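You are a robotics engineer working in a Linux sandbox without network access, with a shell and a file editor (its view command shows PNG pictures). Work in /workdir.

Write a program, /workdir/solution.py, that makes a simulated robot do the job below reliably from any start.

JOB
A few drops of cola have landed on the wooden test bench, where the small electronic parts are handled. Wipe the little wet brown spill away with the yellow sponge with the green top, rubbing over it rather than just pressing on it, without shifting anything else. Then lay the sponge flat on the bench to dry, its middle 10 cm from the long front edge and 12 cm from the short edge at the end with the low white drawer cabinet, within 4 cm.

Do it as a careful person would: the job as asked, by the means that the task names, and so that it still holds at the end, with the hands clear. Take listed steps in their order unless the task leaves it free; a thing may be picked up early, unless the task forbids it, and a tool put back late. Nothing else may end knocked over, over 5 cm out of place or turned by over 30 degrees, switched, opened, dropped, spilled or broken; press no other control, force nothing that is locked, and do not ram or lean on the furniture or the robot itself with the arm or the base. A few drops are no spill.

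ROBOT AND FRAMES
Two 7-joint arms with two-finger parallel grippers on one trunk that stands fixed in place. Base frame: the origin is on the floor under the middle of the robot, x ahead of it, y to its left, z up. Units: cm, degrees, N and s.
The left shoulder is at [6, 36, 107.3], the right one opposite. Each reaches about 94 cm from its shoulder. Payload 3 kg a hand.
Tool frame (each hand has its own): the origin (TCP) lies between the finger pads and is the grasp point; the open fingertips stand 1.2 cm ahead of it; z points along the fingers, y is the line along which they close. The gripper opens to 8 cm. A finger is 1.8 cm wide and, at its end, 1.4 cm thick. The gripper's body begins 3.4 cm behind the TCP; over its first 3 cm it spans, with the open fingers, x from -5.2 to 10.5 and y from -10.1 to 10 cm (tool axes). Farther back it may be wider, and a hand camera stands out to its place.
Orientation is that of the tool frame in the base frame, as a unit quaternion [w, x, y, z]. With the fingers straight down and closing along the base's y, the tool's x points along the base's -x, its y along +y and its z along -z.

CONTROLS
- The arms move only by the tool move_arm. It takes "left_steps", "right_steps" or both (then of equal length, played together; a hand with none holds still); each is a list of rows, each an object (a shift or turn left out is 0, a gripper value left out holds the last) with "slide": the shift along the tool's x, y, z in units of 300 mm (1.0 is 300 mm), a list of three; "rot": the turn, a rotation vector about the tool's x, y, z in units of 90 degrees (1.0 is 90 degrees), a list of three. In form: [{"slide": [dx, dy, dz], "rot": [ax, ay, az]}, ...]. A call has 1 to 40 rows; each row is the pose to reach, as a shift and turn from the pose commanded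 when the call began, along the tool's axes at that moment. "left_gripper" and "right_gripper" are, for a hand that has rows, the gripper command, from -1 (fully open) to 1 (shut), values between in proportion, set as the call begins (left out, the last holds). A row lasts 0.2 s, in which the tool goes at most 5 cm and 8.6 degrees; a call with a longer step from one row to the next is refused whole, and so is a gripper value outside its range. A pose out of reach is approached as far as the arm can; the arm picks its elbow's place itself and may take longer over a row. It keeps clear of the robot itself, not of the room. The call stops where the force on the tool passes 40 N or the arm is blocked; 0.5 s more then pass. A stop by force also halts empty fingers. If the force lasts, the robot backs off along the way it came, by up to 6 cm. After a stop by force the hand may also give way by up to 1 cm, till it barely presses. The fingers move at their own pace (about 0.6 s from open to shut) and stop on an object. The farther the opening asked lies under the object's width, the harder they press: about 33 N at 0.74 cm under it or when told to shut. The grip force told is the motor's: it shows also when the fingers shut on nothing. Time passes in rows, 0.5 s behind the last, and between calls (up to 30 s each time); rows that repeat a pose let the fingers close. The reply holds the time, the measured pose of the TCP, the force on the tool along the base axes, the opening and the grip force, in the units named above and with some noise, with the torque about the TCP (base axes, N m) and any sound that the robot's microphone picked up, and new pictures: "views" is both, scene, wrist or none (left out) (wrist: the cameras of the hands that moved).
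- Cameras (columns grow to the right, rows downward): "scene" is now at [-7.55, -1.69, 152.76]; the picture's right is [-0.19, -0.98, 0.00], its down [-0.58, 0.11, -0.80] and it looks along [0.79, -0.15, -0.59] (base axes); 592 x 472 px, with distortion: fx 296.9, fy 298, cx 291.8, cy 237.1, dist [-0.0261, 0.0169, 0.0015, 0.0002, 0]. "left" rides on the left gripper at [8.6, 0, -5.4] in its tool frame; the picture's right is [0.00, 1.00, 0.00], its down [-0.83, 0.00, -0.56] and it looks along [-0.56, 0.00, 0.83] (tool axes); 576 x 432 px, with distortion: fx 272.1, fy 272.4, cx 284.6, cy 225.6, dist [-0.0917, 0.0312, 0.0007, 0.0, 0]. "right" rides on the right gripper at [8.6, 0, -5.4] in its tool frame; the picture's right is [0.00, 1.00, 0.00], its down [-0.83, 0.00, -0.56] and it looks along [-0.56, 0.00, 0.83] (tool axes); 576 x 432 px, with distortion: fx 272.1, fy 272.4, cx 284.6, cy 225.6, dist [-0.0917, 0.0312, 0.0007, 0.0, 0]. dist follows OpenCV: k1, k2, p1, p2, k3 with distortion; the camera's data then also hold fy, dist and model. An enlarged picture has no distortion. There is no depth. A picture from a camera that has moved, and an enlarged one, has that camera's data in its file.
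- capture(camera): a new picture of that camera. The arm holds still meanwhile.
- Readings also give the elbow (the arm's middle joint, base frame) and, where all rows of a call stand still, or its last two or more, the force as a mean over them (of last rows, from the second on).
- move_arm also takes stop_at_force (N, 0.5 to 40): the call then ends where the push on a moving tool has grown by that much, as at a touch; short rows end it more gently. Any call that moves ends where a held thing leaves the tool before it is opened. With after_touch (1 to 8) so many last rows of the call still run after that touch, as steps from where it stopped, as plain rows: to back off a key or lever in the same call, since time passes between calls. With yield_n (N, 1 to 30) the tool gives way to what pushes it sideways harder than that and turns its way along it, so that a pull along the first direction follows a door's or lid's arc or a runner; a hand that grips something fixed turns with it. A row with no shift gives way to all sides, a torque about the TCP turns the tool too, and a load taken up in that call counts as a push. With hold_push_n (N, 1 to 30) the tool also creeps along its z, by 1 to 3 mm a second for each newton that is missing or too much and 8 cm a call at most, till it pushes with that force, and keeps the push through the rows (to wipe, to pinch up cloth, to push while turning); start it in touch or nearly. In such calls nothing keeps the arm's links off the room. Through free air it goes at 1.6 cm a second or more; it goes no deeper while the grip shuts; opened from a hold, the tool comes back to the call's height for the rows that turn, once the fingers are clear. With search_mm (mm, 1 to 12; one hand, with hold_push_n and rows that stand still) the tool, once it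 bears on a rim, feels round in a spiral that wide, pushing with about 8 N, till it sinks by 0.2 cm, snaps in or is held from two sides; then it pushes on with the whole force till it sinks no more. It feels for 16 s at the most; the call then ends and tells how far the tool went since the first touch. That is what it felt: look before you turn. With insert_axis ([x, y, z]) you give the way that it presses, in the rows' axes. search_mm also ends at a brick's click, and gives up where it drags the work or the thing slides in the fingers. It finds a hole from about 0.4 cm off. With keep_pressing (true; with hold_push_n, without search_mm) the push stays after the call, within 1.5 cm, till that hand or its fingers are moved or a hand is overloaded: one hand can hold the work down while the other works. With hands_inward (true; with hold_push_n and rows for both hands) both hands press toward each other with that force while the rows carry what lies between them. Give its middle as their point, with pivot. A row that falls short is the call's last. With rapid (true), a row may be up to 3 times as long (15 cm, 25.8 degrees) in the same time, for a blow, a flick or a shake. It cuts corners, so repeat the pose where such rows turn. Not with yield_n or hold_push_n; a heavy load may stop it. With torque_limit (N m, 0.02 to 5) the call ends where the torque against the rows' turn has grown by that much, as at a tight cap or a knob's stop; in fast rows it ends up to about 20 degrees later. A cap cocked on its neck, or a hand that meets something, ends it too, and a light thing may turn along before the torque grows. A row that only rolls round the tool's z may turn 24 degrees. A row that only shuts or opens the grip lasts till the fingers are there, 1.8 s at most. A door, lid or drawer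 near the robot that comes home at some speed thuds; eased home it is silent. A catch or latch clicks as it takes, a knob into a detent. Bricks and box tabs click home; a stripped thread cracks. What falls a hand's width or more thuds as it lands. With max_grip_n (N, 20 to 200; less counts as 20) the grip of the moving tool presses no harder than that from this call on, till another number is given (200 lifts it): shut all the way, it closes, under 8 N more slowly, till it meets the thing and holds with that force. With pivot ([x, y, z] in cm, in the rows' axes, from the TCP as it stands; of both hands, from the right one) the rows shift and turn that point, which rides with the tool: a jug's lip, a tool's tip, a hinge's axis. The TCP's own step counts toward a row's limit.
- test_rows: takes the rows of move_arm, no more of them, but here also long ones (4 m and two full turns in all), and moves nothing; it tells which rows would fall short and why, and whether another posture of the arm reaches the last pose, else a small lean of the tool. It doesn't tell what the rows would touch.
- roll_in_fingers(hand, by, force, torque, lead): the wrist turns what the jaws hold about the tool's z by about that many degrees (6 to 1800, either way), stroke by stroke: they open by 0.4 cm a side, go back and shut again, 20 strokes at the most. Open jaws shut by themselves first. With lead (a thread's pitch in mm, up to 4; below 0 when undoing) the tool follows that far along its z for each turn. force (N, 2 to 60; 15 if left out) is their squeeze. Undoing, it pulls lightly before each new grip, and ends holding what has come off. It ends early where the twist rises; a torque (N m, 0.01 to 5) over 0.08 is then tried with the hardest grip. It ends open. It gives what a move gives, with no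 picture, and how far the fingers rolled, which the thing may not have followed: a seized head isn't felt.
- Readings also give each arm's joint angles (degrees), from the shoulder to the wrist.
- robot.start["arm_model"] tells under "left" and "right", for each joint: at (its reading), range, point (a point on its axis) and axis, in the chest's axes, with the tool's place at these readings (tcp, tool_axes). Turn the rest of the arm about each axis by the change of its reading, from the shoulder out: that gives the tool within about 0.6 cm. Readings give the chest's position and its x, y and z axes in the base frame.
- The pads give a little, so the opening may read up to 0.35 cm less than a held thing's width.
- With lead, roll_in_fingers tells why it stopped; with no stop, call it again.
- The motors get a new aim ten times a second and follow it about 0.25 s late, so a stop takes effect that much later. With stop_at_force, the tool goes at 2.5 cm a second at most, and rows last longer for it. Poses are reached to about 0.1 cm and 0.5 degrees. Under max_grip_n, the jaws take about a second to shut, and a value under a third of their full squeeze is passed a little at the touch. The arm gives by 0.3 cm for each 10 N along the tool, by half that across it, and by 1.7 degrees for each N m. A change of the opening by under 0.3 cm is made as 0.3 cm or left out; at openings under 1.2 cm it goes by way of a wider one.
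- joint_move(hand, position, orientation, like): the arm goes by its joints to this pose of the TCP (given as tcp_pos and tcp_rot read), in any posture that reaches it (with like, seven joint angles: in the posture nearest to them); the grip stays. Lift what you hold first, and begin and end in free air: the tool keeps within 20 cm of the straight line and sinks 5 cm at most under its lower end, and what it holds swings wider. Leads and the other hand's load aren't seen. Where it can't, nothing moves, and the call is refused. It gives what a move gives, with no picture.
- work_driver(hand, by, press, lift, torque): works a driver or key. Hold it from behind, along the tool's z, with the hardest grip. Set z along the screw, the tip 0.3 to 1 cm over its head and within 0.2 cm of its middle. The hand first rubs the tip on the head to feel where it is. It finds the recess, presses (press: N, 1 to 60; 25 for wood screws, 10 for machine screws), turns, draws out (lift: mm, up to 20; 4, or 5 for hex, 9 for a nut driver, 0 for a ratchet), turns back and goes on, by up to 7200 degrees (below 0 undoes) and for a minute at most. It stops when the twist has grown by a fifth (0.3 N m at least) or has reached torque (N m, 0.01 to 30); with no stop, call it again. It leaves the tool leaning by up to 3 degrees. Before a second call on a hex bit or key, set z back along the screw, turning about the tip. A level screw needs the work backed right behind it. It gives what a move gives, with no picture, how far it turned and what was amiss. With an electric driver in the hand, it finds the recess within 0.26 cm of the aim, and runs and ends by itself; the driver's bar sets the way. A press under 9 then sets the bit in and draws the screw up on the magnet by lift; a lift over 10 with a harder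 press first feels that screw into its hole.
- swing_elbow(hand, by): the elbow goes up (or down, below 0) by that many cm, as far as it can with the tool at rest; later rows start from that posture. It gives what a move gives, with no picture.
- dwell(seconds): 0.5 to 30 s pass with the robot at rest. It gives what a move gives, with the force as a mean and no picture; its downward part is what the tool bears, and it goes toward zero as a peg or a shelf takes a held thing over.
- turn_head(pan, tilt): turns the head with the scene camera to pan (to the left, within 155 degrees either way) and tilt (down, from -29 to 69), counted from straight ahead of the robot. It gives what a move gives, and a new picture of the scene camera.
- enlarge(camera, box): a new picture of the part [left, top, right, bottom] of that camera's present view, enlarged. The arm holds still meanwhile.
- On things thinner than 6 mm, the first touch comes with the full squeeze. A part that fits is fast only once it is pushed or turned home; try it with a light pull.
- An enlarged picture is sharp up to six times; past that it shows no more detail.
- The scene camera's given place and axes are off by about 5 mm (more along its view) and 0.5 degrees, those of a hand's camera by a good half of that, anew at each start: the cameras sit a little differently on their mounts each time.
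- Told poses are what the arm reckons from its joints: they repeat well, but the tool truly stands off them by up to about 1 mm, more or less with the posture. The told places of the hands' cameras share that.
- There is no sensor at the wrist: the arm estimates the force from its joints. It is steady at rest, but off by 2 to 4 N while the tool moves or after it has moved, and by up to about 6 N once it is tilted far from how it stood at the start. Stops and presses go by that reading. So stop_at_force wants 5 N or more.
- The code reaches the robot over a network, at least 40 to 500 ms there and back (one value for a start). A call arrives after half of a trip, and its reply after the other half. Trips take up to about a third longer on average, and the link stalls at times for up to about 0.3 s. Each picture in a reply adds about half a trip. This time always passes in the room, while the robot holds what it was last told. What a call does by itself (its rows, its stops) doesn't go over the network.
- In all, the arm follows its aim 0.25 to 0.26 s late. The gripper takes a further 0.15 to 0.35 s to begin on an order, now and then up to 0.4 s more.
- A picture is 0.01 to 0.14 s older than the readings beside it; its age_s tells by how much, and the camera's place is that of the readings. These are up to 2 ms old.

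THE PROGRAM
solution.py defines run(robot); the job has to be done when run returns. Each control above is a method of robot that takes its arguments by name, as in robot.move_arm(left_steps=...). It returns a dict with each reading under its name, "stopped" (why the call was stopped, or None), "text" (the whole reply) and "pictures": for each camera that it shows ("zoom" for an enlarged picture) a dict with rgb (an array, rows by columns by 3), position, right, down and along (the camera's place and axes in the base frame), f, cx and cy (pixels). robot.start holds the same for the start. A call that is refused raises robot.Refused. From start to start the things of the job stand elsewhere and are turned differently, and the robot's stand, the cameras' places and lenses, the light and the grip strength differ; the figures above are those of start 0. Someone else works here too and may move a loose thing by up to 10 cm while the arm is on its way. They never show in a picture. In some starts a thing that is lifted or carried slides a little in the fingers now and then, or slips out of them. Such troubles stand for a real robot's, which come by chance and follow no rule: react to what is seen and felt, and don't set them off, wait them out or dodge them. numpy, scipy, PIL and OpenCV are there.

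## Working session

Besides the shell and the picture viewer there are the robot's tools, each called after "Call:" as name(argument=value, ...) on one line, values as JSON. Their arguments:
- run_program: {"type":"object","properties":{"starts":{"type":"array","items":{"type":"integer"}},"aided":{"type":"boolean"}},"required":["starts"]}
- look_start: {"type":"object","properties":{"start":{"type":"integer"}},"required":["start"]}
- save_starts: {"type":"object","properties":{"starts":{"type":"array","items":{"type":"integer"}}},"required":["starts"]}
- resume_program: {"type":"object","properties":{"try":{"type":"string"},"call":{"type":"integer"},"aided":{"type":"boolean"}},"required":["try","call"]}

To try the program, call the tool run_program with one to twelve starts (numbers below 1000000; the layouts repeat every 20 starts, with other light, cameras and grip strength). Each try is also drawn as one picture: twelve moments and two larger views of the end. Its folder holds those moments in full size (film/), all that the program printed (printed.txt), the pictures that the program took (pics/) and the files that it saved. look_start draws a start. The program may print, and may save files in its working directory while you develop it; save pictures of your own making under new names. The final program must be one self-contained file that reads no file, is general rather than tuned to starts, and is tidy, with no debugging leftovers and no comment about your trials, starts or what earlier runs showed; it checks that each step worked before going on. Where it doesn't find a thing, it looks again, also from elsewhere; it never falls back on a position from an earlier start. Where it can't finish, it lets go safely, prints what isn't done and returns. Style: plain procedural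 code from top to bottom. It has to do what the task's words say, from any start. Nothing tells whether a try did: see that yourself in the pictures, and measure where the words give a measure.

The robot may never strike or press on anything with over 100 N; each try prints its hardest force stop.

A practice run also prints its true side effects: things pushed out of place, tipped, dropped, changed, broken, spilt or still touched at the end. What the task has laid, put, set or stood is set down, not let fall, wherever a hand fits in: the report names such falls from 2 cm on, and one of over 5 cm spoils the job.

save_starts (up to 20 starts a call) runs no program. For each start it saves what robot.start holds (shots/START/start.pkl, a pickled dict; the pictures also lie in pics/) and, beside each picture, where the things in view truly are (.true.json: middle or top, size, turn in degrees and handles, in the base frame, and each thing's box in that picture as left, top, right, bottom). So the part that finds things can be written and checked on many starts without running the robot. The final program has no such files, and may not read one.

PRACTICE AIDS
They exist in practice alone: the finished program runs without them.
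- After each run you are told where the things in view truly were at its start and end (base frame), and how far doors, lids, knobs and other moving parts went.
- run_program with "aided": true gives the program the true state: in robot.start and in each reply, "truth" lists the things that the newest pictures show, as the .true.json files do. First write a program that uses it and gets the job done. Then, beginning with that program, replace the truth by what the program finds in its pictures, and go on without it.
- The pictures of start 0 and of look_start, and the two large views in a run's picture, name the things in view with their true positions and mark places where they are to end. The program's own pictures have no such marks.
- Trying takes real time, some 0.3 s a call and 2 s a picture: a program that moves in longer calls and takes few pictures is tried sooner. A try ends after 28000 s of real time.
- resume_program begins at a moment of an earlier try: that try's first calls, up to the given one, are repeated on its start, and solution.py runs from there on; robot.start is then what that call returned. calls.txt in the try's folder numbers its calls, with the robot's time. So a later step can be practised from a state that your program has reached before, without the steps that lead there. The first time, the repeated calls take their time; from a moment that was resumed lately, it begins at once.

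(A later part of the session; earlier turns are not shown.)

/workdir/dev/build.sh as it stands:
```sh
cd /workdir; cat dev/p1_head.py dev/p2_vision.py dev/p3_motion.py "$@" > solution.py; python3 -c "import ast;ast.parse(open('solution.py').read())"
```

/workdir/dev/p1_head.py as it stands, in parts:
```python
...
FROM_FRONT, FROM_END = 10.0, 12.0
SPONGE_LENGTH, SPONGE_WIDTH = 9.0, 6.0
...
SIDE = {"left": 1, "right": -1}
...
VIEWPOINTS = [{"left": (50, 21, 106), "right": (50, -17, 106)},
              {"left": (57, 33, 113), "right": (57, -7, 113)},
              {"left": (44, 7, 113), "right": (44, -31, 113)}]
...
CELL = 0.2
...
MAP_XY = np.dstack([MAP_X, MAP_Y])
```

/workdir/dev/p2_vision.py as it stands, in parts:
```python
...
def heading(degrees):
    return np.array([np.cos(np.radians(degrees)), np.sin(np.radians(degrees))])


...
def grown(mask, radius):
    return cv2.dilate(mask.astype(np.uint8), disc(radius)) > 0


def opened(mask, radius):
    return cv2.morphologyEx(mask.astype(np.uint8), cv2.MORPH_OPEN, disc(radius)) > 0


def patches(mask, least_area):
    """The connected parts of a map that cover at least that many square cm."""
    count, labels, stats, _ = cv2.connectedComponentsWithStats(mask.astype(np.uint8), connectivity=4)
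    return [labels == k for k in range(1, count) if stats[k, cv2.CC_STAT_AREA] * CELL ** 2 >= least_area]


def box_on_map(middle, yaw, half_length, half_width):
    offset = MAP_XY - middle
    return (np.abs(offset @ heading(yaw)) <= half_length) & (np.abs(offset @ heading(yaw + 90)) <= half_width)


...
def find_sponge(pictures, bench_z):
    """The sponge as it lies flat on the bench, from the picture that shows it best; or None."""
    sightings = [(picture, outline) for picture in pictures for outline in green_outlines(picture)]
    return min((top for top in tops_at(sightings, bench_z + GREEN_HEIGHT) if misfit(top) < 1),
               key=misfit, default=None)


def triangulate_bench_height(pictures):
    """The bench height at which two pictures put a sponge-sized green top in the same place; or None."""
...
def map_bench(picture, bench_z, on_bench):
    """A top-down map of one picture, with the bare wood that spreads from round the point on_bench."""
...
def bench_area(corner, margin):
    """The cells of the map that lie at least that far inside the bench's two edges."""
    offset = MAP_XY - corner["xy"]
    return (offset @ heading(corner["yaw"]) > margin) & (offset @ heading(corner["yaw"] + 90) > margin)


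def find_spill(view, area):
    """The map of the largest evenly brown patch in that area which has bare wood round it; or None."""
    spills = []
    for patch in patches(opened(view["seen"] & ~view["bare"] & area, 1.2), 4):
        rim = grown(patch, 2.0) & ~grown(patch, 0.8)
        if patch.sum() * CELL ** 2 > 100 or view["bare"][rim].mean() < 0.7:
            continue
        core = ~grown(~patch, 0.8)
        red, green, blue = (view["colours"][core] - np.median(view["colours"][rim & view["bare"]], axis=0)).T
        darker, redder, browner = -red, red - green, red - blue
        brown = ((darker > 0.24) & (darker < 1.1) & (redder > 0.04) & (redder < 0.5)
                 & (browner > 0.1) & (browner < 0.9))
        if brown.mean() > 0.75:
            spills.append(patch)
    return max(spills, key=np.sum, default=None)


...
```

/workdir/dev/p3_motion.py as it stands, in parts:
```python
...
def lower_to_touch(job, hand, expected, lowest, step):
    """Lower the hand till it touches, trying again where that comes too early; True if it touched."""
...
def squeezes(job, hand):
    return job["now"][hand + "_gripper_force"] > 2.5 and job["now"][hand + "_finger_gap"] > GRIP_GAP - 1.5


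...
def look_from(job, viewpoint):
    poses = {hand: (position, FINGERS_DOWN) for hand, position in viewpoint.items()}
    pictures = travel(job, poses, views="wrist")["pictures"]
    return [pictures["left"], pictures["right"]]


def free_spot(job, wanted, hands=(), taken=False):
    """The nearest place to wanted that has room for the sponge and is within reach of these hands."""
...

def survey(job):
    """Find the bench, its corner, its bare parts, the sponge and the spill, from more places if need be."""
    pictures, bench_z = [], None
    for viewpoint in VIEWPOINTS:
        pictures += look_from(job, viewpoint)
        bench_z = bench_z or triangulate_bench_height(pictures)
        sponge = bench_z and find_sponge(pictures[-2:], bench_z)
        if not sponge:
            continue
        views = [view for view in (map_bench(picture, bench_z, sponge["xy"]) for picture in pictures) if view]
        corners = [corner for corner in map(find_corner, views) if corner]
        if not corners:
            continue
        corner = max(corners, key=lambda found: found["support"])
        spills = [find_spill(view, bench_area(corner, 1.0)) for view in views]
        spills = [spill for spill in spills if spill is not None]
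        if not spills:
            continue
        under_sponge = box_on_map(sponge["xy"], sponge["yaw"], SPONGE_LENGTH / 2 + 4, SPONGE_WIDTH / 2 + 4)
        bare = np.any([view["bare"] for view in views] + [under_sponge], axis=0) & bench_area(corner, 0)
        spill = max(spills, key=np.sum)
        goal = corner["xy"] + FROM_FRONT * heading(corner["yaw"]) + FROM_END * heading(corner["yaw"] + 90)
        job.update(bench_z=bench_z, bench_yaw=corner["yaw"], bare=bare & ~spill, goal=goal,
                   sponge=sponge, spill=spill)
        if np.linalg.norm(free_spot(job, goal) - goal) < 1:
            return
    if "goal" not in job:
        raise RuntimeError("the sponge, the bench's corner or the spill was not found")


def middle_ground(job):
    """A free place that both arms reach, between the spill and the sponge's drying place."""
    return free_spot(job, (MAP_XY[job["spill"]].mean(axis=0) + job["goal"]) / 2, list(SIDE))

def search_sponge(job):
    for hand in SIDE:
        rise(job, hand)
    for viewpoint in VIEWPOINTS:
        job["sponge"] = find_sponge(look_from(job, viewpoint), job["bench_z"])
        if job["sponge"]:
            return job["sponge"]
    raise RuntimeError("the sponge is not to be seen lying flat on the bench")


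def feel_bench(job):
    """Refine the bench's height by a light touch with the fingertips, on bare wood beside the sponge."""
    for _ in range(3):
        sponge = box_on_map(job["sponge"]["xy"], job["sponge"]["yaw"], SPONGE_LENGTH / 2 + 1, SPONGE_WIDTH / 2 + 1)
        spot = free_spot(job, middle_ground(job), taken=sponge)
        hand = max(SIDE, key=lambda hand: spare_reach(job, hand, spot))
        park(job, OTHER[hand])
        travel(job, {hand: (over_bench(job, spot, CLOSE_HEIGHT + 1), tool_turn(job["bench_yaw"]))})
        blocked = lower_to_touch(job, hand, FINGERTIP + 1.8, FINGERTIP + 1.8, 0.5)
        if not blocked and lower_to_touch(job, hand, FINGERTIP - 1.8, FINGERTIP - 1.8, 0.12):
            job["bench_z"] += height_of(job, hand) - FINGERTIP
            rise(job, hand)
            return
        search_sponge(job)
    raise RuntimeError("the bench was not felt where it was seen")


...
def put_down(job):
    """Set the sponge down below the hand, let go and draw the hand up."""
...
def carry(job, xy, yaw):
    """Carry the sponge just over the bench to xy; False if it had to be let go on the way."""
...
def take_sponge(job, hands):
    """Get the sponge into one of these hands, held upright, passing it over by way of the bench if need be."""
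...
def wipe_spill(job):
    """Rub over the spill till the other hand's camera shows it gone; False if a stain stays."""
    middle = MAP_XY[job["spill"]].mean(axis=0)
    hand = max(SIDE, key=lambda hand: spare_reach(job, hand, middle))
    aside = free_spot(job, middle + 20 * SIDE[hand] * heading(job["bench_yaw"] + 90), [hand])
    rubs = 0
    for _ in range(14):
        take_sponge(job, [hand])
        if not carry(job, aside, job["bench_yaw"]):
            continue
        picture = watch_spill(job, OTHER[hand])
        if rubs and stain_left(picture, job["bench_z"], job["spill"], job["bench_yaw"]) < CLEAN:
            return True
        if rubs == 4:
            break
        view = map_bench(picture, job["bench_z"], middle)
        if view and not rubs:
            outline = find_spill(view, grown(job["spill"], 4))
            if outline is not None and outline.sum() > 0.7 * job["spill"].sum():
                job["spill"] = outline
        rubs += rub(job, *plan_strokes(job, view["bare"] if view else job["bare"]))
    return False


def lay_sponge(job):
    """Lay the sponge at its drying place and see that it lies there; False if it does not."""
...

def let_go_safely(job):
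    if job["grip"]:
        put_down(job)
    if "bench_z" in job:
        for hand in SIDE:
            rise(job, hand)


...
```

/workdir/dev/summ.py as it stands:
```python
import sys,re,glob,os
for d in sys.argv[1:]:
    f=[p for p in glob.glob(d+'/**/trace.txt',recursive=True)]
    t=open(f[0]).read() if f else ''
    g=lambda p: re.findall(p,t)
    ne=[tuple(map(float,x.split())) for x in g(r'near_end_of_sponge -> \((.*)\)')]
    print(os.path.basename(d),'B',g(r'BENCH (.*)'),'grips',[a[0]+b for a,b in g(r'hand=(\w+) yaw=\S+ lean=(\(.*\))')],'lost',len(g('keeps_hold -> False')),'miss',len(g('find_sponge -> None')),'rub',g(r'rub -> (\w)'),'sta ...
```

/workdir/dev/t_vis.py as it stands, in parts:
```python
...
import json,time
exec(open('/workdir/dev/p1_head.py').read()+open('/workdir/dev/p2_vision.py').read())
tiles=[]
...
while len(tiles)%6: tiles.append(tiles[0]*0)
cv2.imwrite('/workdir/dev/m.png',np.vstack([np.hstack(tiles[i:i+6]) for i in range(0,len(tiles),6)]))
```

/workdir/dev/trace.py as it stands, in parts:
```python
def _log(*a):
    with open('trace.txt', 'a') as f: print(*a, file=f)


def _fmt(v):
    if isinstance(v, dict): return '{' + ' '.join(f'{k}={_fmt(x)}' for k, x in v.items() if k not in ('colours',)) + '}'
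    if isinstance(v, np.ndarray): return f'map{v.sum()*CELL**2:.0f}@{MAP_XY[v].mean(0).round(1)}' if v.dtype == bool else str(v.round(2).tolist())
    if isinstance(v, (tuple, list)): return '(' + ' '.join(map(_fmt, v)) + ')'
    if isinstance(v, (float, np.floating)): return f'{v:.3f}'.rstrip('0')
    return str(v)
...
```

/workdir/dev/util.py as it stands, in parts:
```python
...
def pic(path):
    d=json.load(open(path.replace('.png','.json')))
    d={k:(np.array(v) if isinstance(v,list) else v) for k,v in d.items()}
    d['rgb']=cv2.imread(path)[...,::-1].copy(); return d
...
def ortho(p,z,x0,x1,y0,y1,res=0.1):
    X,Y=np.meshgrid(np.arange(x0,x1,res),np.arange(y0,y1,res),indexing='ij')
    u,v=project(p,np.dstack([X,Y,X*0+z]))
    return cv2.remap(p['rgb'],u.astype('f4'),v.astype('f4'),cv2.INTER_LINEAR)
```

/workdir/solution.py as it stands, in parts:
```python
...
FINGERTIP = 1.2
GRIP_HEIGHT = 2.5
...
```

```bash
cd /workdir && python3 - <<'EOF'
p='dev/p3_motion.py'; s=open(p).read()
old=s[s.index('def survey(job)'):s.index('def search_sponge')]
new='''def survey(job):
    """Find the bench, its corner, its bare parts, the sponge and the spill, from more places if need be."""
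    pictures, bench_z = [], job.get("bench_z")
    for viewpoint in VIEWPOINTS:
        pictures += look_from(job, viewpoint)
        bench_z = bench_z or triangulate_bench_height(pictures)
        sponge = bench_z and find_sponge(pictures[-2:], bench_z)
        if not sponge:
            continue
        views = [view for view in (map_bench(picture, bench_z, sponge["xy"]) for picture in pictures) if view]
        corners = [corner for corner in map(find_corner, views) if corner]
        if not corners:
            continue
        corner = max(corners, key=lambda found: found["support"])
        spill = max((find_spill(view, bench_area(corner, 1.0)) for view in views), key=np.sum)
        under_sponge = box_on_map(sponge["xy"], sponge["yaw"], SPONGE_LENGTH / 2 + 4, SPONGE_WIDTH / 2 + 4)
        bare = np.any([view["bare"] for view in views] + [under_sponge], axis=0) & bench_area(corner, 0)
        goal = corner["xy"] + FROM_FRONT * heading(corner["yaw"]) + FROM_END * heading(corner["yaw"] + 90)
        job.update(bench_z=bench_z, bench_yaw=corner["yaw"], bare=bare & ~spill, goal=goal,
                   sponge=sponge, spill=spill)
        if spill.any() and np.linalg.norm(free_spot(job, goal) - goal) < 1:
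            return
    if "goal" not in job:
        raise RuntimeError("the sponge or the bench's corner was not found")


def middle_ground(job):
    """A free place that both arms reach, straight ahead of the robot if possible."""
    return free_spot(job, (job["goal"][0], 0), list(SIDE))


'''
s=s.replace(old,new)
s=s.replace('''            if outline is not None and outline.sum() > 0.7 * job["spill"].sum():''','''            if outline.sum() > 0.7 * job["spill"].sum():''')
s=s.replace('''        feel_bench(job)
        wiped = wipe_spill(job)
''','''        feel_bench(job)
        if not job["spill"].any():
            uncover_spill(job)
        wiped = wipe_spill(job)
''')
s=s.replace('''def let_go_safely(job):''','''def uncover_spill(job):
    """Where no spill shows, the sponge may hide it: take the sponge out of the way and look again."""
    lay_sponge(job)
    survey(job)
    if not job["spill"].any():
        raise RuntimeError("no spill was found on the bench")


def let_go_safely(job):''')
open(p,'w').write(s)
p='dev/p2_vision.py'; s=open(p).read()
s=s.replace('''has bare wood round it; or None."""''','''has bare wood round it; else empty."""''')
s=s.replace("return max(spills, key=np.sum, default=None)","return max(spills, key=np.sum, default=np.zeros_like(area))")
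open(p,'w').write(s)
p='dev/trace.py'; s=open(p).read()
s=s.replace("f'map{v.sum()*CELL**2:.0f}@{MAP_XY[v].mean(0).round(1)}' if v.dtype == bool","(f'map{v.sum()*CELL**2:.0f}@{MAP_XY[v].mean(0).round(1)}' if v.any() else 'empty') if v.dtype == bool")
open(p,'w').write(s)
EOF
cat > dev/hook_cover.py <<'EOF'

# dev hook: first put the sponge on or beside the spill, then run the program afresh
_run = run
def run(robot):
    job = {"robot": robot, "now": robot.start, "grip": None}
    survey(job); feel_bench(job)
    k = int(abs(robot.start['left_tcp_pos'][0]) * 100) % 3
    xy = MAP_XY[job['spill']].mean(axis=0) + [(1, -4), (2, -7), (3, -9)][k]
    take_sponge(job, ['left'])
    carry(job, xy, 35 * k - 20); put_down(job)
    _log('STAGED', k, xy)
    robot.start.update({a: b for a, b in job['now'].items() if a.startswith(('left_', 'right_'))})
    _run(robot)
EOF
sh dev/build.sh dev/trace.py dev/hook_cover.py
```

```text
(no output)
```

Call:
run_program(starts=[26,28,39,33], aided=true)

```text
start 26: the program ran to its end; ended at 179 s after 81 calls; force stops 0; side effects: none; picture: runs/011_start26/film.png
truly, at the start (base frame, cm): sponge middle [73.1, 0.2, 77.6]; cell tester cradle spring contact middle [85.7, 27.0, 79.0], slid to -0.0 (shut 0.0, open 0.5); green AA cell middle [84.0, 16.5, 76.7], turned -76.0 degrees; cell test button middle [87.0, 23.6, 78.5], slid to -0.0 (shut 0.0, open 0.2); blue AA cell middle [83.0, 9.2, 76.7], turned -55.0 degrees; card backup drive middle [84.5, 37.5, 77.8], turned -101.0 degrees; red memory card middle [86.3, 37.1, 79.5], turned -101.0 degrees; cell tester middle [88.5, 25.5, 77.6], turned -80.0 degrees; white AA cell middle [88.5, 12.5, 76.7], turned -112.0 degrees; erase button middle [84.4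, 47.7, 80.5], slid to -0.0 (shut 0.0, open 0.2); orange AA cell middle [89.5, 6.5, 76.7], turned -95.0 degrees; stop button middle [84.0, 50.3, 80.5], slid to -0.0 (shut 0.0, open 0.2); clear adapter pack middle [86.5, -2.5, 76.8], turned -99.0 degrees; record button middle [83.7, 52.9, 80.5], slid to -0.0 (shut 0.0, open 0.2)
truly, at the end (base frame, cm): sponge middle [61.7, -13.0, 77.6]; copy button middle [82.4, 37.9, 79.9], slid to -0.0 (shut 0.0, open 0.2)
truly, parts that move: cell tester cradle spring contact slides from 0 (shut) to 5 (open) mm: -0 at the start, -0 to -0 on the way, -0 at the end; cell test button slides from 0 (shut) to 2 (open) mm: -0 at the start, -0 to -0 on the way, -0 at the end; erase button slides from 0 (shut) to 2 (open) mm: -0 at the start, -0 to -0 on the way, -0 at the end; stop button slides from 0 (shut) to 2 (open) mm: -0 at the start, -0 to -0 on the way, -0 at the end; record button slides from 0 (shut) to 2 (open) mm: -0 at the start, -0 to -0 on the way, -0 at the end; copy button slides from 0 (shut) to 2 (open) mm: -0 at the start, -0 to -0 on the way, -0 at the end; backup drive power switch turns from -12 (shut) to 12 (open) degrees: -12 at the start, -12 to -12 on the way, -12 at the end; charger drain button slides from 0 (shut) to 2 (open) mm: -0 at the start, -0 to -0 on the way, -0 at the end
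Done: the spill is wiped away and the sponge lies flat at its drying place.

start 28: the program ran to its end; ended at 163 s after 81 calls; force stops 0; side effects: none; picture: runs/011_start28/film.png
truly, at the start (base frame, cm): sponge middle [75.3, 6.4, 77.6]
truly, at the end (base frame, cm): sponge middle [66.6, -8.2, 77.6]
truly, parts that move: cell test button slides from 0 (shut) to 2 (open) mm: -0 at the start, -0 to -0 on the way, -0 at the end; copy button slides from 0 (shut) to 2 (open) mm: -0 at the start, -0 to -0 on the way, -0 at the end; backup drive power switch turns from -12 (shut) to 12 (open) degrees: -12 at the start, -12 to -12 on the way, -12 at the end; charger drain button slides from 0 (shut) to 2 (open) mm: -0 at the start, -0 to -0 on the way, -0 at the end; cell tester cradle spring contact slides from 0 (shut) to 5 (open) mm: -0 at the start, -0 to -0 on the way, -0 at the end; erase button slides from 0 (shut) to 2 (open) mm: -0 at the start, -0 to -0 on the way, -0 at the end; stop button slides from 0 (shut) to 2 (open) mm: -0 at the start, -0 to -0 on the way, -0 at the end; record button slides from 0 (shut) to 2 (open) mm: -0 at the start, -0 to -0 on the way, -0 at the end
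Done: the spill is wiped away and the sponge lies flat at its drying place.

start 39: the program ran to its end; ended at 140 s after 64 calls; force stops 0; side effects: none; picture: runs/011_start39/film.png
truly, at the start (base frame, cm): sponge middle [68.2, -1.5, 77.6]; green AA cell middle [79.0, 16.5, 76.7], turned -76.0 degrees; cell tester cradle spring contact middle [80.7, 27.0, 79.0], slid to -0.0 (shut 0.0, open 0.5); copy button middle [77.4, 37.9, 79.9], slid to -0.0 (shut 0.0, open 0.2); blue AA cell middle [78.0, 9.2, 76.7], turned -55.0 degrees; cell test button middle [82.0, 23.6, 78.5], slid to -0.0 (shut 0.0, open 0.2); card backup drive middle [79.5, 37.5, 77.8], turned -101.0 degrees; red memory card middle [81.3, 37.1, 79.5], turned -101.0 degrees; clear adapter pack middle [81.5, -2.5, 76.8], turned -99.0 degrees
truly, at the end (base frame, cm): sponge middle [57.5, -13.1, 77.6]; cell tester cradle spring contact middle [80.7, 27.0, 79.0], slid to -0.0 (shut 0.0, open 0.5); green AA cell middle [79.0, 16.5, 76.7], turned -76.0 degrees; copy button middle [77.4, 37.9, 79.9], slid to -0.0 (shut 0.0, open 0.2); blue AA cell middle [78.0, 9.2, 76.7], turned -55.0 degrees; cell test button middle [82.0, 23.6, 78.5], slid to -0.0 (shut 0.0, open 0.2); card backup drive middle [79.5, 37.5, 77.8], turned -101.0 degrees; red memory card middle [81.3, 37.1, 79.5], turned -101.0 degrees; backup drive power switch middle [79.6, 40.8, 80.0], turned to -12.0 degrees (shut -12.0, open 12.0); cell tester middle [83.5, 25.5, 77.6], turned -80.0 degrees
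truly, parts that move: cell tester cradle spring contact slides from 0 (shut) to 5 (open) mm: -0 at the start, -0 to -0 on the way, -0 at the end; copy button slides from 0 (shut) to 2 (open) mm: -0 at the start, -0 to -0 on the way, -0 at the end; cell test button slides from 0 (shut) to 2 (open) mm: -0 at the start, -0 to -0 on the way, -0 at the end; charger drain button slides from 0 (shut) to 2 (open) mm: -0 at the start, -0 to -0 on the way, -0 at the end; backup drive power switch turns from -12 (shut) to 12 (open) degrees: -12 at the start, -12 to -12 on the way, -12 at the end; erase button slides from 0 (shut) to 2 (open) mm: -0 at the start, -0 to -0 on the way, -0 at the end; stop button slides from 0 (shut) to 2 (open) mm: -0 at the start, -0 to -0 on the way, -0 at the end; record button slides from 0 (shut) to 2 (open) mm: -0 at the start, -0 to -0 on the way, -0 at the end
Done: the spill is wiped away and the sponge lies flat at its drying place.

start 33: the program ran to its end; ended at 130 s after 67 calls; force stops 0; side effects: none; picture: runs/011_start33/film.png
truly, at the start (base frame, cm): sponge middle [74.4, -3.0, 77.6]; copy button middle [87.4, 37.9, 79.9], slid to -0.0 (shut 0.0, open 0.2)
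truly, at the end (base frame, cm): sponge middle [66.9, -12.8, 77.6]
truly, parts that move: copy button slides from 0 (shut) to 2 (open) mm: -0 at the start, -0 to -0 on the way, -0 at the end; cell test button slides from 0 (shut) to 2 (open) mm: -0 at the start, -0 to -0 on the way, -0 at the end; cell tester cradle spring contact slides from 0 (shut) to 5 (open) mm: -0 at the start, -0 to -0 on the way, -0 at the end; charger drain button slides from 0 (shut) to 2 (open) mm: -0 at the start, -0 to -0 on the way, -0 at the end; backup drive power switch turns from -12 (shut) to 12 (open) degrees: -12 at the start, -12 to -12 on the way, -12 at the end
Stopped: no spill was found on the bench
Not done: the spill was not seen to be gone.
Not done: the sponge was not seen lying at its drying place.
```

```bash
cd /workdir && python3 dev/summ.py runs/011_*; for s in 26 28 39 33; do grep -h "STAGED\|find_spill" $(find runs/011_start$s -name trace.txt) | tr '\n' ' ' | sed 's/find_spill ->//g; s/  */ /g' | cut -c1-520; echo; done; ls runs/011_start33/pics | grep png | tr '\n' ' '; cat dev/util.py
```

```text
011_start26 B ['75.89 76.01 GOAL [ 61.82 -13.  ]', '76.09 76.05 GOAL [ 61.76 -12.82]'] grips ['l(0 0)', 'l(0 0)', 'l(0 0)'] lost 0 miss 0 rub ['T'] stain ['0.005'] end (4.465, 4.913) w (6.662, 7.21) q4 66.3 Done:
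011_start28 B ['75.99 76.02 GOAL [66.65 -8.12]', '76.04 76.01 GOAL [66.59 -7.93]'] grips ['l(0 0)', 'l(0 0)', 'l(0 0)'] lost 0 miss 0 rub ['T'] stain ['0.019'] end (4.631, 5.115) w (6.583, 7.115) q4 69.7 Done:
011_start33 B ['75.83 76.05 GOAL [ 66.79 -12.77]', '75.81 76.03 GOAL [ 66.83 -12.73]'] grips ['r(0 0)', 'l(0 0)', 'l(0 0)'] lost 0 miss 0 rub [] stain [] end (4.378, 5.155) w (6.527, 7.572) q4 54.3 Stopp
011_start39 B ['75.91 76.03 GOAL [ 57.19 -13.02]', '75.96 76.06 GOAL [ 57.18 -12.99]'] grips ['l(0 0)', 'l(0 0)'] lost 0 miss 0 rub ['T'] stain ['0.016'] end (4.572, 5.066) w (6.668, 7.401) q4 80.2 Done:
 map19@[66.7 14.8] map20@[66.9 15. ] STAGED 0 [67.85551181 11.01220472] empty empty empty empty empty empty empty empty empty empty empty empty empty map5@[66.6 16.6] map5@[66.6 16.4] 

 map20@[71.7 19.5] map20@[71.8 19.6] STAGED 1 [73.81082164 12.5747495 ] empty empty empty empty empty empty empty empty empty empty empty empty map20@[71.7 19.5] map20@[71.8 19.6] map21@[71.7 19.6] 

 map19@[61.8 14.8] map20@[62.2 14.9] STAGED 2 [65.21122244 5.89859719] map20@[61.7 14.9] map21@[62.3 14.8] map21@[62.1 14.9] 

 map19@[71.9 14.9] map21@[71.9 15.1] STAGED 0 [72.86103647 11.07408829] empty empty empty empty empty empty empty empty empty empty empty empty empty empty empty empty empty empty empty empty empty empty empty empty 

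000_left.png 000_right.png 000_scene.png 001_left.png 001_right.png 013_right.png 014_right.png 018_right.png 022_right.png 024_right.png 032_left.png 033_left.png 037_left.png 041_left.png 043_left.png 049_left.png 049_right.png 051_left.png 051_right.png 052_left.png 052_right.png 065_left.png 066_left.png 070_left.png 074_left.png 076_left.png 082_left.png 082_right.png 084_left.png 084_right.png 085_left.png 085_right.png 086_left.png 086_right.png import json,pickle,numpy as np,cv2
def pic(path):
    d=json.load(open(path.replace('.png','.json')))
    d={k:(np.array(v) if isinstance(v,list) else v) for k,v in d.items()}
    d['rgb']=cv2.imread(path)[...,::-1].copy(); return d
def load(s): return pickle.load(open(f'/workdir/shots/{s}/start.pkl','rb'))
def project(p,P):
    d=P-p['position']; z=d@p['along']; x=d@p['right']/z; y=d@p['down']/z
    k1,k2,p1,p2,k3=p.get('dist',np.zeros(5)); r=x*x+y*y; g=1+r*(k1+r*(k2+r*k3))
    return p['cx']+p['f']*(x*g+2*p1*x*y+p2*(r+2*x*x)), p['cy']+p.get('fy',p['f'])*(y*g+p1*(r+2*y*y)+2*p2*x*y)
def ortho(p,z,x0,x1,y0,y1,res=0.1):
    X,Y=np.meshgrid(np.arange(x0,x1,res),np.arange(y0,y1,res),indexing='ij')
    u,v=project(p,np.dstack([X,Y,X*0+z]))
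    return cv2.remap(p['rgb'],u.astype('f4'),v.astype('f4'),cv2.INTER_LINEAR)
```

```bash
cd /workdir && python3 - <<'EOF'
import sys; sys.path.insert(0,'dev')
from util import *
import glob
rows=[]
for s,(cx,cy) in ((33,(72,15)),(26,(67,15))):
    fs=sorted(glob.glob(f'runs/011_start{s}/pics/*_left.png'))
    both=[f for f in fs if glob.glob(f.replace('left','right')) and '000' not in f]
    t=[]
    for f in (both[0],both[1],both[4],both[-1]):
        im=ortho(pic(f),76,cx-10,cx+10,cy-12,cy+12,0.075)[...,::-1].copy(); cv2.putText(im,f[9:],(3,14),0,.45,(0,0,255),1); t.append(im)
    rows.append(np.hstack(t))
cv2.imwrite('dev/m.png',np.vstack(rows))
EOF
```

```text
(no output)
```

View /workdir/dev/m.png

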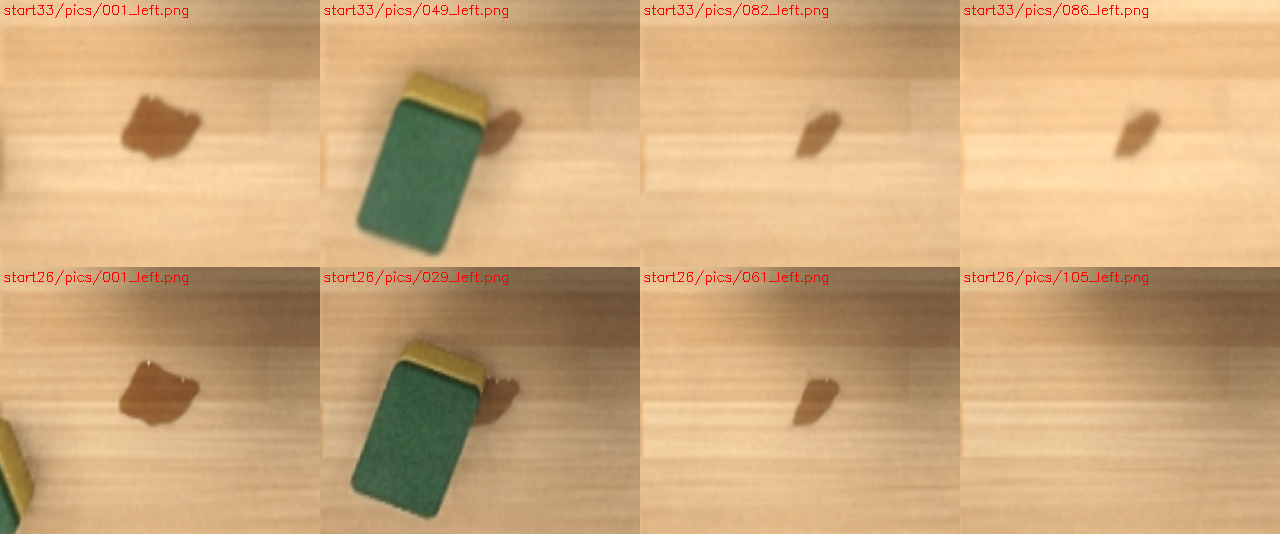

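```bash
cd /workdir && cat > dev/t_small.py <<'EOF'
import sys; sys.path.insert(0,'/workdir/dev')
from util import pic
import glob,re
exec(open('/workdir/dev/p1_head.py').read()+open('/workdir/dev/p2_vision.py').read())
OFF={0:(0,0),1:(5,-5),2:(5,-5),3:(0,5),4:(10,5),5:(10,-5),6:(5,0),7:(0,0),8:(10,5),9:(5,-5),10:(10,-5),11:(5,0),12:(5,0),13:(10,0),14:(0,-5),15:(10,-5),16:(10,0),17:(5,0),18:(10,-5),19:(0,0)}
R,A,C=map(float,sys.argv[1:4])
def cands(view, area):
    out=[]
    for patch in patches(opened(view["seen"] & ~view["bare"] & area, R), A):
        rim = grown(patch, 2.0) & ~grown(patch, 0.8)
        if patch.sum() * CELL ** 2 > 100 or view["bare"][rim].mean() < 0.7: continue
        core = ~grown(~patch, C)
        red, green, blue = (view["colours"][core] - np.median(view["colours"][rim & view["bare"]], axis=0)).T
        darker, redder, browner = -red, red - green, red - blue
        brown = ((darker > 0.24) & (darker < 1.1) & (redder > 0.04) & (redder < 0.5) & (browner > 0.1) & (browner < 0.9))
        out.append((MAP_XY[patch].mean(0),patch.sum()*.04,brown.mean(),np.median(darker),np.median(redder),np.median(browner)))
    return out
n=0;hit=0
for d in sorted(glob.glob('/workdir/runs/0*_start*')):
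    s=int(d.split('start')[-1]); o=np.array(OFF[s%20])
    if int(d.split('/')[-1][:3])<5: continue
    for f in sorted(glob.glob(d+'/pics/*_left.png'))[1:]:
        g=f.replace('left','right')
        if not glob.glob(g): continue
        for h in (f,g):
            v=map_bench(pic(h),76,np.array([62,-2])+o)
            if not v: continue
            n+=1
            for c in cands(v,bench_area({'xy':np.array([47,-25])+o,'yaw':0},1.0)):
                true=np.linalg.norm(c[0]-o-(62,14.7))<3
                hit+=true and c[2]>.75
                if (not true and c[2]>0.3) or (true and (c[2]<0.9 or c[1]<12)): print('T' if true else 'FALSE',h[14:],(c[0]-o).round(1),np.round(c[1:],2))
print(n,hit)
EOF
python3 dev/t_small.py 0.8 2 0.6 | cut -c1-120 | tail -50
```

```text
FALSE 010_start23/pics/002_right.png [103.   38.8] [17.24  0.73  0.33  0.06  0.11]
FALSE 010_start34/pics/057_right.png [98.8 -2.3] [2.64 0.62 0.97 0.06 0.18]
T 011_start26/pics/061_left.png [62.  16.1] [7.48 1.   0.38 0.17 0.38]
T 011_start26/pics/061_right.png [62.  16.4] [7.88 1.   0.4  0.18 0.43]
T 011_start26/pics/063_left.png [62.  16.1] [7.44 1.   0.37 0.16 0.37]
T 011_start26/pics/063_right.png [62.  16.3] [8.   1.   0.38 0.18 0.44]
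T 011_start33/pics/082_left.png [62.  16.4] [6.64 1.   0.37 0.16 0.36]
T 011_start33/pics/082_right.png [62.2 16.3] [6.96 1.   0.38 0.17 0.39]
T 011_start33/pics/084_left.png [62.1 16.4] [6.12 1.   0.37 0.16 0.39]
T 011_start33/pics/084_right.png [62.1 16.2] [6.48 1.   0.39 0.17 0.41]
T 011_start33/pics/085_left.png [62.3 16.4] [6.16 1.   0.36 0.16 0.4 ]
T 011_start33/pics/085_right.png [62.1 16.3] [6.52 1.   0.37 0.15 0.41]
T 011_start33/pics/086_left.png [62.  16.3] [6.68 1.   0.36 0.16 0.38]
T 011_start33/pics/086_right.png [62.1 16.3] [6.8  1.   0.36 0.16 0.39]
220 111
```

```bash
cd /workdir && sed -e 's/(redder > 0.04)/(redder > 0.06)/; s/(browner > 0.1)/(browner > 0.18)/' -e 's/hit+=true and c\[2\]>.75/hit+=true and c[2]>.75; T+=[c[1:]] if true else []/; s/^n=0;hit=0/n=0;hit=0;T=[]/; s/^print(n,hit)/print(n,hit,np.min(T,0).round(2),np.max(T,0).round(2))/; s/ or c\[1\]<12//; s/c\[2\]>0.3/c[2]>0.15/' dev/t_small.py > dev/t_small2.py && python3 dev/t_small2.py 0.8 2 0.6 | cut -c1-140 | tail
```

```text
FALSE 007_start7/pics/001_left.png [84.6  6.6] [ 9.92  0.15 -0.01  0.31  0.86]
FALSE 010_start29/pics/002_left.png [84.8  5.6] [12.88  0.22  0.1   0.31  0.88]
FALSE 010_start29/pics/076_left.png [84.8  5.7] [13.28  0.28  0.12  0.31  0.86]
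FALSE 010_start34/pics/002_left.png [85.8  5.9] [13.04  0.21  0.1   0.31  0.9 ]
FALSE 010_start34/pics/057_right.png [98.8 -2.3] [2.64 0.38 0.97 0.06 0.18]
FALSE 010_start34/pics/059_left.png [85.8  5.8] [12.76  0.18  0.09  0.32  0.92]
FALSE 010_start38/pics/002_left.png [85.5  5.6] [12.44  0.19  0.07  0.3   0.82]
FALSE 010_start38/pics/091_left.png [85.5  5.6] [12.32  0.22  0.1   0.3   0.82]
FALSE 011_start33/pics/049_left.png [84.2  6.8] [9.88 0.15 0.01 0.28 0.77]
220 111 [6.12 1.   0.34 0.15 0.28] [21.4   1.    0.5   0.35  0.7 ]
```

```bash
cd /workdir && python3 - <<'EOF'
p='dev/p2_vision.py'; s=open(p).read()
s=s.replace('''& area, 1.2), 4):''','''& area, 0.8), 2):''').replace("core = ~grown(~patch, 0.8)","core = ~grown(~patch, 0.6)")
s=s.replace("(redder > 0.04)","(redder > 0.06)").replace("(browner > 0.1)","(browner > 0.18)")
open(p,'w').write(s)
p='dev/p3_motion.py'; s=open(p).read()
s=s.replace(s[s.index('def uncover_spill'):s.index('def let_go_safely')],'')
s=s.replace('''        if not job["spill"].any():
            uncover_spill(job)
        wiped = wipe_spill(job)
''','''        if not job["spill"].any():
            # The sponge may hide the spill: take it out of the way and look again.
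            lay_sponge(job)
            survey(job)
        wiped = job["spill"].any() and wipe_spill(job)
''')
open(p,'w').write(s)
EOF
sh dev/build.sh dev/trace.py dev/hook_cover.py
```

```text
(no output)
```

Call:
run_program(starts=[33], aided=true)

```text
start 33: the program ran to its end; ended at 195 s after 97 calls; force stops 0; side effects: none; picture: runs/012_start33/film.png
truly, at the start (base frame, cm): sponge middle [74.4, -3.0, 77.6]; copy button middle [87.4, 37.9, 79.9], slid to -0.0 (shut 0.0, open 0.2)
truly, at the end (base frame, cm): sponge middle [67.1, -12.6, 77.6]; test bench top [93.5, 50.0, 76.0], turned -90.0 degrees
truly, parts that move: copy button slides from 0 (shut) to 2 (open) mm: -0 at the start, -0 to -0 on the way, -0 at the end; cell test button slides from 0 (shut) to 2 (open) mm: -0 at the start, -0 to -0 on the way, -0 at the end; cell tester cradle spring contact slides from 0 (shut) to 5 (open) mm: -0 at the start, -0 to -0 on the way, -0 at the end; charger drain button slides from 0 (shut) to 2 (open) mm: -0 at the start, -0 to -0 on the way, -0 at the end; backup drive power switch turns from -12 (shut) to 12 (open) degrees: -12 at the start, -12 to -12 on the way, -12 at the end; stop button slides from 0 (shut) to 2 (open) mm: -0 at the start, -0 to -0 on the way, -0 at the end; record button slides from 0 (shut) to 2 (open) mm: -0 at the start, -0 to -0 on the way, -0 at the end; recorder power switch turns from -12 (shut) to 12 (open) degrees: -12 at the start, -12 to -12 on the way, -12 at the end
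Done: the spill is wiped away and the sponge lies flat at its drying place.
```

```bash
cd /workdir && python3 dev/summ.py runs/012_*; sh dev/build.sh && wc -l solution.py && sed -n '/^# -* looking round/,$p' solution.py; python3 -m pyflakes solution.py 2>&1 | head; awk 'length>120' solution.py
```

```text
012_start33 B ['75.92 76.04 GOAL [ 66.75 -12.78]', '75.9 76.05 GOAL [ 66.79 -12.75]'] grips ['r(0 0)', 'l(0 0)', 'l(0 0)', 'l(0 0)'] lost 0 miss 0 rub ['T'] stain ['0.011'] end (4.649, 5.058) w (6.424, 7.547) q4 54.8 Done:
722 solution.py
# ---------------------------------------------------------------- looking round

def look_from(job, viewpoint):
    poses = {hand: (position, FINGERS_DOWN) for hand, position in viewpoint.items()}
    pictures = travel(job, poses, views="wrist")["pictures"]
    return [pictures["left"], pictures["right"]]


def free_spot(job, wanted, hands=(), taken=False):
    """The nearest place to wanted that has room for the sponge and is within reach of these hands."""
    free = np.logical_and(job["bare"], np.logical_not(taken))
    spots = MAP_XY[cv2.distanceTransform(free.astype(np.uint8), cv2.DIST_L2, 5) * CELL > ROOM]
    for spot in spots[np.argsort(np.linalg.norm(spots - wanted, axis=1))]:
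        if all(spare_reach(job, hand, spot) > 0 for hand in hands):
            return spot
    raise RuntimeError("there is no free place on the bench within reach")


def survey(job):
    """Find the bench, its corner, its bare parts, the sponge and the spill, from more places if need be."""
    pictures, bench_z = [], job.get("bench_z")
    for viewpoint in VIEWPOINTS:
        pictures += look_from(job, viewpoint)
        bench_z = bench_z or triangulate_bench_height(pictures)
        sponge = bench_z and find_sponge(pictures[-2:], bench_z)
        if not sponge:
            continue
        views = [view for view in (map_bench(picture, bench_z, sponge["xy"]) for picture in pictures) if view]
        corners = [corner for corner in map(find_corner, views) if corner]
        if not corners:
            continue
        corner = max(corners, key=lambda found: found["support"])
        spill = max((find_spill(view, bench_area(corner, 1.0)) for view in views), key=np.sum)
        under_sponge = box_on_map(sponge["xy"], sponge["yaw"], SPONGE_LENGTH / 2 + 4, SPONGE_WIDTH / 2 + 4)
        bare = np.any([view["bare"] for view in views] + [under_sponge], axis=0) & bench_area(corner, 0)
        goal = corner["xy"] + FROM_FRONT * heading(corner["yaw"]) + FROM_END * heading(corner["yaw"] + 90)
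        job.update(bench_z=bench_z, bench_yaw=corner["yaw"], bare=bare & ~spill, goal=goal,
                   sponge=sponge, spill=spill)
        if spill.any() and np.linalg.norm(free_spot(job, goal) - goal) < 1:
            return
    if "goal" not in job:
        raise RuntimeError("the sponge or the bench's corner was not found")


def middle_ground(job):
    """A free place that both arms reach, straight ahead of the robot if possible."""
    return free_spot(job, (job["goal"][0], 0), list(SIDE))


def search_sponge(job):
    for hand in SIDE:
        rise(job, hand)
    for viewpoint in VIEWPOINTS:
        job["sponge"] = find_sponge(look_from(job, viewpoint), job["bench_z"])
        if job["sponge"]:
            return job["sponge"]
    raise RuntimeError("the sponge is not to be seen lying flat on the bench")


def feel_bench(job):
    """Refine the bench's height by a light touch with the fingertips, on bare wood beside the sponge."""
    for _ in range(3):
        sponge = box_on_map(job["sponge"]["xy"], job["sponge"]["yaw"], SPONGE_LENGTH / 2 + 1, SPONGE_WIDTH / 2 + 1)
        spot = free_spot(job, middle_ground(job), taken=sponge)
        hand = max(SIDE, key=lambda hand: spare_reach(job, hand, spot))
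        park(job, OTHER[hand])
        travel(job, {hand: (over_bench(job, spot, CLOSE_HEIGHT + 1), tool_turn(job["bench_yaw"]))})
        blocked = lower_to_touch(job, hand, FINGERTIP + 1.8, FINGERTIP + 1.8, 0.5)
        if not blocked and lower_to_touch(job, hand, FINGERTIP - 1.8, FINGERTIP - 1.8, 0.12):
            job["bench_z"] += height_of(job, hand) - FINGERTIP
            rise(job, hand)
            return
        search_sponge(job)
    raise RuntimeError("the bench was not felt where it was seen")


# ---------------------------------------------------------------- handling the sponge

def plan_grip(job, sponge, wanted_hands):
    """A grip across the sponge's width: upright with a wanted hand if possible, leaning only if need be."""
    grips = []
    for hand, pitch, roll in itertools.product(SIDE, (0, -8, 8, -16, 16), (0, -6, 6)):
        easy_yaw = bearing(sponge["xy"] - shoulder_of(job, hand)[:2]) / 2
        yaw = easy_yaw + fold(sponge["yaw"] - easy_yaw)
        spare = spare_reach(job, hand, sponge["xy"], tool_turn(yaw, pitch, roll))
        if spare > 0:
            cost = (abs(pitch) + 3 * abs(roll), hand not in wanted_hands, -spare)
            grips.append((cost, {"hand": hand, "yaw": yaw, "lean": (pitch, roll)}))
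    if not grips:
        raise RuntimeError("the sponge lies out of reach")
    return min(grips, key=lambda entry: entry[0])[1]


def sits_well(job, grip):
    """Whether the hand's camera shows the sponge centred between the fingers, as high as when first seen there."""
    picture = job["robot"].capture(camera=grip["hand"])["pictures"][grip["hand"]]
    end = near_end_of_sponge(picture, tool_pose(job, grip["hand"])[0], grip["yaw"])
    if end is None:
        return False
    distance, offset, width = end
    first_width = grip.setdefault("first_width", width)
    return abs(distance - SPONGE_LENGTH / 2) < 1.6 and abs(offset) < 1.2 and 0.74 < width / first_width < 1.2


def pick_up(job, wanted_hands):
    """One attempt to take the sponge; it is broken off where the sponge is not where it was seen."""
    sponge = job["sponge"] or search_sponge(job)
    grip = plan_grip(job, sponge, wanted_hands)
    hand = grip["hand"]
    park(job, OTHER[hand])
    rise(job, hand)
    for height, leeway in ((HOVER_HEIGHT, 2.0), (CLOSE_HEIGHT, 1.2)):
        pose = (over_bench(job, sponge["xy"], height), tool_turn(grip["yaw"], *grip["lean"]))
        picture = travel(job, {hand: pose}, views="wrist")["pictures"][hand]
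        job["sponge"] = seen = find_sponge([picture], job["bench_z"])
        if not seen or np.linalg.norm(seen["xy"] - sponge["xy"]) > leeway or abs(fold(seen["yaw"] - grip["yaw"])) > 15:
            return
        sponge = seen
        grip["yaw"] += fold(seen["yaw"] - grip["yaw"])

    job["sponge"] = None
    travel(job, {hand: (over_bench(job, sponge["xy"], CLOSE_HEIGHT - 1), tool_turn(grip["yaw"], *grip["lean"]))})
    lower_to_touch(job, hand, GRIP_HEIGHT, GRIP_HEIGHT, 0.4)
    if height_of(job, hand) > GRIP_HEIGHT + 0.6 or not sits_well(job, grip):
        return
    job["grip"] = grip
    set_gap(job, hand, GRIP_GAP)
    lift(job)


def put_down(job):
    """Set the sponge down below the hand, let go and draw the hand up."""
    grip = job["grip"]
    hand = grip["hand"]
    if squeezes(job, hand):
        lower_to_touch(job, hand, GRIP_HEIGHT, FINGERTIP + 0.4, 0.25)
    if not set_gap(job, hand, OPEN_GAP):
        raise RuntimeError("the fingers did not open")
    job["grip"] = None
    job["sponge"] = {"xy": tool_pose(job, hand)[0][:2], "yaw": grip["yaw"]}
    rise(job, hand)


def keeps_hold(job):
    """True while the sponge is well held; one that has slid or slipped is set down, to be taken anew."""
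    if squeezes(job, job["grip"]["hand"]) and sits_well(job, job["grip"]):
        return True
    put_down(job)
    return False


def lift(job):
    """Lift the sponge just clear of the bench, and see that it has come along."""
    hand = job["grip"]["hand"]
    for _ in range(3):
        if squeezes(job, hand) and height_of(job, hand) < CARRY_HEIGHT - 0.8:
            move_to_height(job, hand, CARRY_HEIGHT, 0.8)
    keeps_hold(job)


def carry(job, xy, yaw):
    """Carry the sponge just over the bench to xy; False if it had to be let go on the way."""
    grip = job["grip"]
    hand = grip["hand"]
    park(job, OTHER[hand])
    pose = {hand: (over_bench(job, xy, CARRY_HEIGHT), tool_turn(yaw, *grip["lean"]))}
    for _ in range(6):
        move(job, pose, 2.0)
        grip["yaw"] = bearing(-tool_pose(job, hand)[1].apply([1, 0, 0]))
        if not keeps_hold(job):
            return False
        if arrived(job, pose):
            return True
    raise RuntimeError("the sponge could not be carried to where it is needed")


def take_sponge(job, hands):
    """Get the sponge into one of these hands, held upright, passing it over by way of the bench if need be."""
    for _ in range(12):
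        grip = job["grip"]
        if grip is None:
            pick_up(job, hands)
        elif grip["hand"] in hands and grip["lean"] == (0, 0):
            return
        elif carry(job, middle_ground(job), grip["yaw"]):
            put_down(job)
    raise RuntimeError("no firm hold of the sponge could be had")


# ---------------------------------------------------------------- the job

def watch_spill(job, hand):
    """A picture of the spill's place from the free hand."""
    spot = MAP_XY[job["spill"]].mean(axis=0) + (-4, 23 * SIDE[hand])
    rise(job, hand)
    pose = (over_bench(job, spot, WATCH_HEIGHT), tool_turn(-25 * SIDE[hand]))
    return travel(job, {hand: pose}, views="wrist")["pictures"][hand]


def plan_strokes(job, bare):
    """The hand's yaw and the ends of strokes that run across the whole spill and meet nothing else."""
    points = MAP_XY[job["spill"]]
    middle = points.mean(axis=0)
    in_the_way = ~bare & ~grown(job["spill"], 1.5)
    plans = []
    for overrun, turn in itertools.product((2.4, 1.0, -1.0), (0, 30, -30, 60, -60)):
        yaw = job["bench_yaw"] + turn
        half_stroke = max(np.abs((points - middle) @ heading(yaw + 90)).max() + overrun, 2.0)
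        lane = max(np.abs((points - middle) @ heading(yaw)).max() - SPONGE_LENGTH / 2 + 2, 0.8)
        swept = box_on_map(middle, yaw, lane + SPONGE_LENGTH / 2 + 1, half_stroke + SPONGE_WIDTH / 2 + 1)
        ends = [middle + lane * shift * heading(yaw) + half_stroke * end * heading(yaw + 90)
                for shift, end in ((0, 1), (0, -1), (1, 1), (1, -1), (0, 1), (-1, -1), (-1, 1), (0, -1), (0, 1))]
        plans.append(((swept & in_the_way).sum() * CELL ** 2 // 1, yaw, ends))
    return min(plans, key=lambda plan: plan[0])[1:]


def rub(job, yaw, ends):
    """Rub to and fro between the ends with a steady, light push; True if all strokes were made."""
    hand = job["grip"]["hand"]
    if not carry(job, ends[0], yaw):
        return False
    lower_to_touch(job, hand, GRIP_HEIGHT, FINGERTIP + 0.4, 0.25)
    for first in range(0, len(ends) - 1, 2):
        here, turned = tool_pose(job, hand)
        points = np.vstack([np.linspace(start, end, int(np.linalg.norm(end - start) / 1.4) + 2)[1:]
                            for start, end in zip([here[:2], ends[first + 1]], ends[first + 1:first + 3])])
        rows = [{"slide": (turned.inv().apply([*(point - here[:2]), 0]) / 30).tolist()} for point in points]
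        reply = send(job, **{hand + "_steps": rows}, hold_push_n=RUB_FORCE)
        in_trouble = reply["stopped"] and not (slip_alarm(reply) and sits_well(job, job["grip"]))
        # A sponge that has crept up between the fingers would let their tips scrape the bench.
        if in_trouble or not squeezes(job, hand) or height_of(job, hand) < FINGERTIP + 0.2:
            put_down(job)
            return False
    lift(job)
    return True


def wipe_spill(job):
    """Rub over the spill till the other hand's camera shows it gone; False if a stain stays."""
    middle = MAP_XY[job["spill"]].mean(axis=0)
    hand = max(SIDE, key=lambda hand: spare_reach(job, hand, middle))
    aside = free_spot(job, middle + 20 * SIDE[hand] * heading(job["bench_yaw"] + 90), [hand])
    rubs = 0
    for _ in range(14):
        take_sponge(job, [hand])
        if not carry(job, aside, job["bench_yaw"]):
            continue
        picture = watch_spill(job, OTHER[hand])
        if rubs and stain_left(picture, job["bench_z"], job["spill"], job["bench_yaw"]) < CLEAN:
            return True
        if rubs == 4:
            break
        view = map_bench(picture, job["bench_z"], middle)
        if view and not rubs:
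            outline = find_spill(view, grown(job["spill"], 4))
            if outline.sum() > 0.7 * job["spill"].sum():
                job["spill"] = outline
        rubs += rub(job, *plan_strokes(job, view["bare"] if view else job["bare"]))
    return False


def lay_sponge(job):
    """Lay the sponge at its drying place and see that it lies there; False if it does not."""
    spot = free_spot(job, job["goal"])
    hands = [hand for hand in SIDE if spare_reach(job, hand, spot) > 0]
    if not hands:
        raise RuntimeError("the drying place is out of reach")
    for _ in range(10):
        take_sponge(job, hands)
        if carry(job, spot, job["bench_yaw"]):
            put_down(job)
            if np.linalg.norm(search_sponge(job)["xy"] - spot) < 1.8:
                break
    return job["grip"] is None and np.linalg.norm(job["sponge"]["xy"] - job["goal"]) < 3.5


def let_go_safely(job):
    if job["grip"]:
        put_down(job)
    if "bench_z" in job:
        for hand in SIDE:
            rise(job, hand)


def run(robot):
    job = {"robot": robot, "now": robot.start, "grip": None}
    wiped = laid = False
    try:
        survey(job)
        feel_bench(job)
        if not job["spill"].any():
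            # The sponge may hide the spill: take it out of the way and look again.
            lay_sponge(job)
            survey(job)
        wiped = job["spill"].any() and wipe_spill(job)
        laid = lay_sponge(job)
    except (RuntimeError, robot.Refused) as trouble:
        print(f"Stopped: {trouble}")
    try:
        let_go_safely(job)
    except (RuntimeError, robot.Refused) as trouble:
        print(f"Not done: the hands could not be drawn clear: {trouble}")
    if not wiped:
        print("Not done: the spill was not seen to be gone.")
    if not laid:
        print("Not done: the sponge was not seen lying at its drying place.")
    if wiped and laid:
        print("Done: the spill is wiped away and the sponge lies flat at its drying place.")
python3.13: No module named pyflakes
```

```bash
cd /workdir && python3 - <<'EOF'
p='dev/p3_motion.py'; s=open(p).read()
s=s.replace('''            if np.linalg.norm(search_sponge(job)["xy"] - spot) < 1.8:
                break
    return job["grip"] is None and np.linalg.norm(job["sponge"]["xy"] - job["goal"]) < 3.5
''','''            lies_at = search_sponge(job)["xy"]
            if np.linalg.norm(lies_at - spot) < 2.2:
                return np.linalg.norm(lies_at - job["goal"]) < 3.5
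    return False
''')
s=s.replace('''    if squeezes(job, hand):
        lower_to_touch(job, hand, GRIP_HEIGHT, FINGERTIP + 0.4, 0.25)
    if not set_gap''','''    if job["now"][hand + "_gripper_force"] > 1:
        lower_to_touch(job, hand, GRIP_HEIGHT, FINGERTIP + 0.4, 0.25)
    if not set_gap''')
s=s.replace('"""Set the sponge down below the hand, let go and draw the hand up."""','"""Set the sponge down if the fingers still feel it, let go and draw the hand up."""')
open(p,'w').write(s)
EOF
sh dev/build.sh && tail -5 solution.py && grep -n "open(\|truth\|trace" solution.py; python3 -c "
import random; r=random.Random(7); print([r.randrange(1000,49000)*20+k for k in r.sample(range(20),20)])"
```

```text
        print("Not done: the spill was not seen to be gone.")
    if not laid:
        print("Not done: the sponge was not seen lying at its drying place.")
    if wiped and laid:
        print("Done: the spill is wiped away and the sponge lies flat at its drying place.")
[742270, 576424, 97472, 761141, 182262, 312613, 846568, 842396, 784145, 101089, 776420, 787494, 539923, 84999, 309766, 81047, 749638, 194551, 399595, 569377]
```

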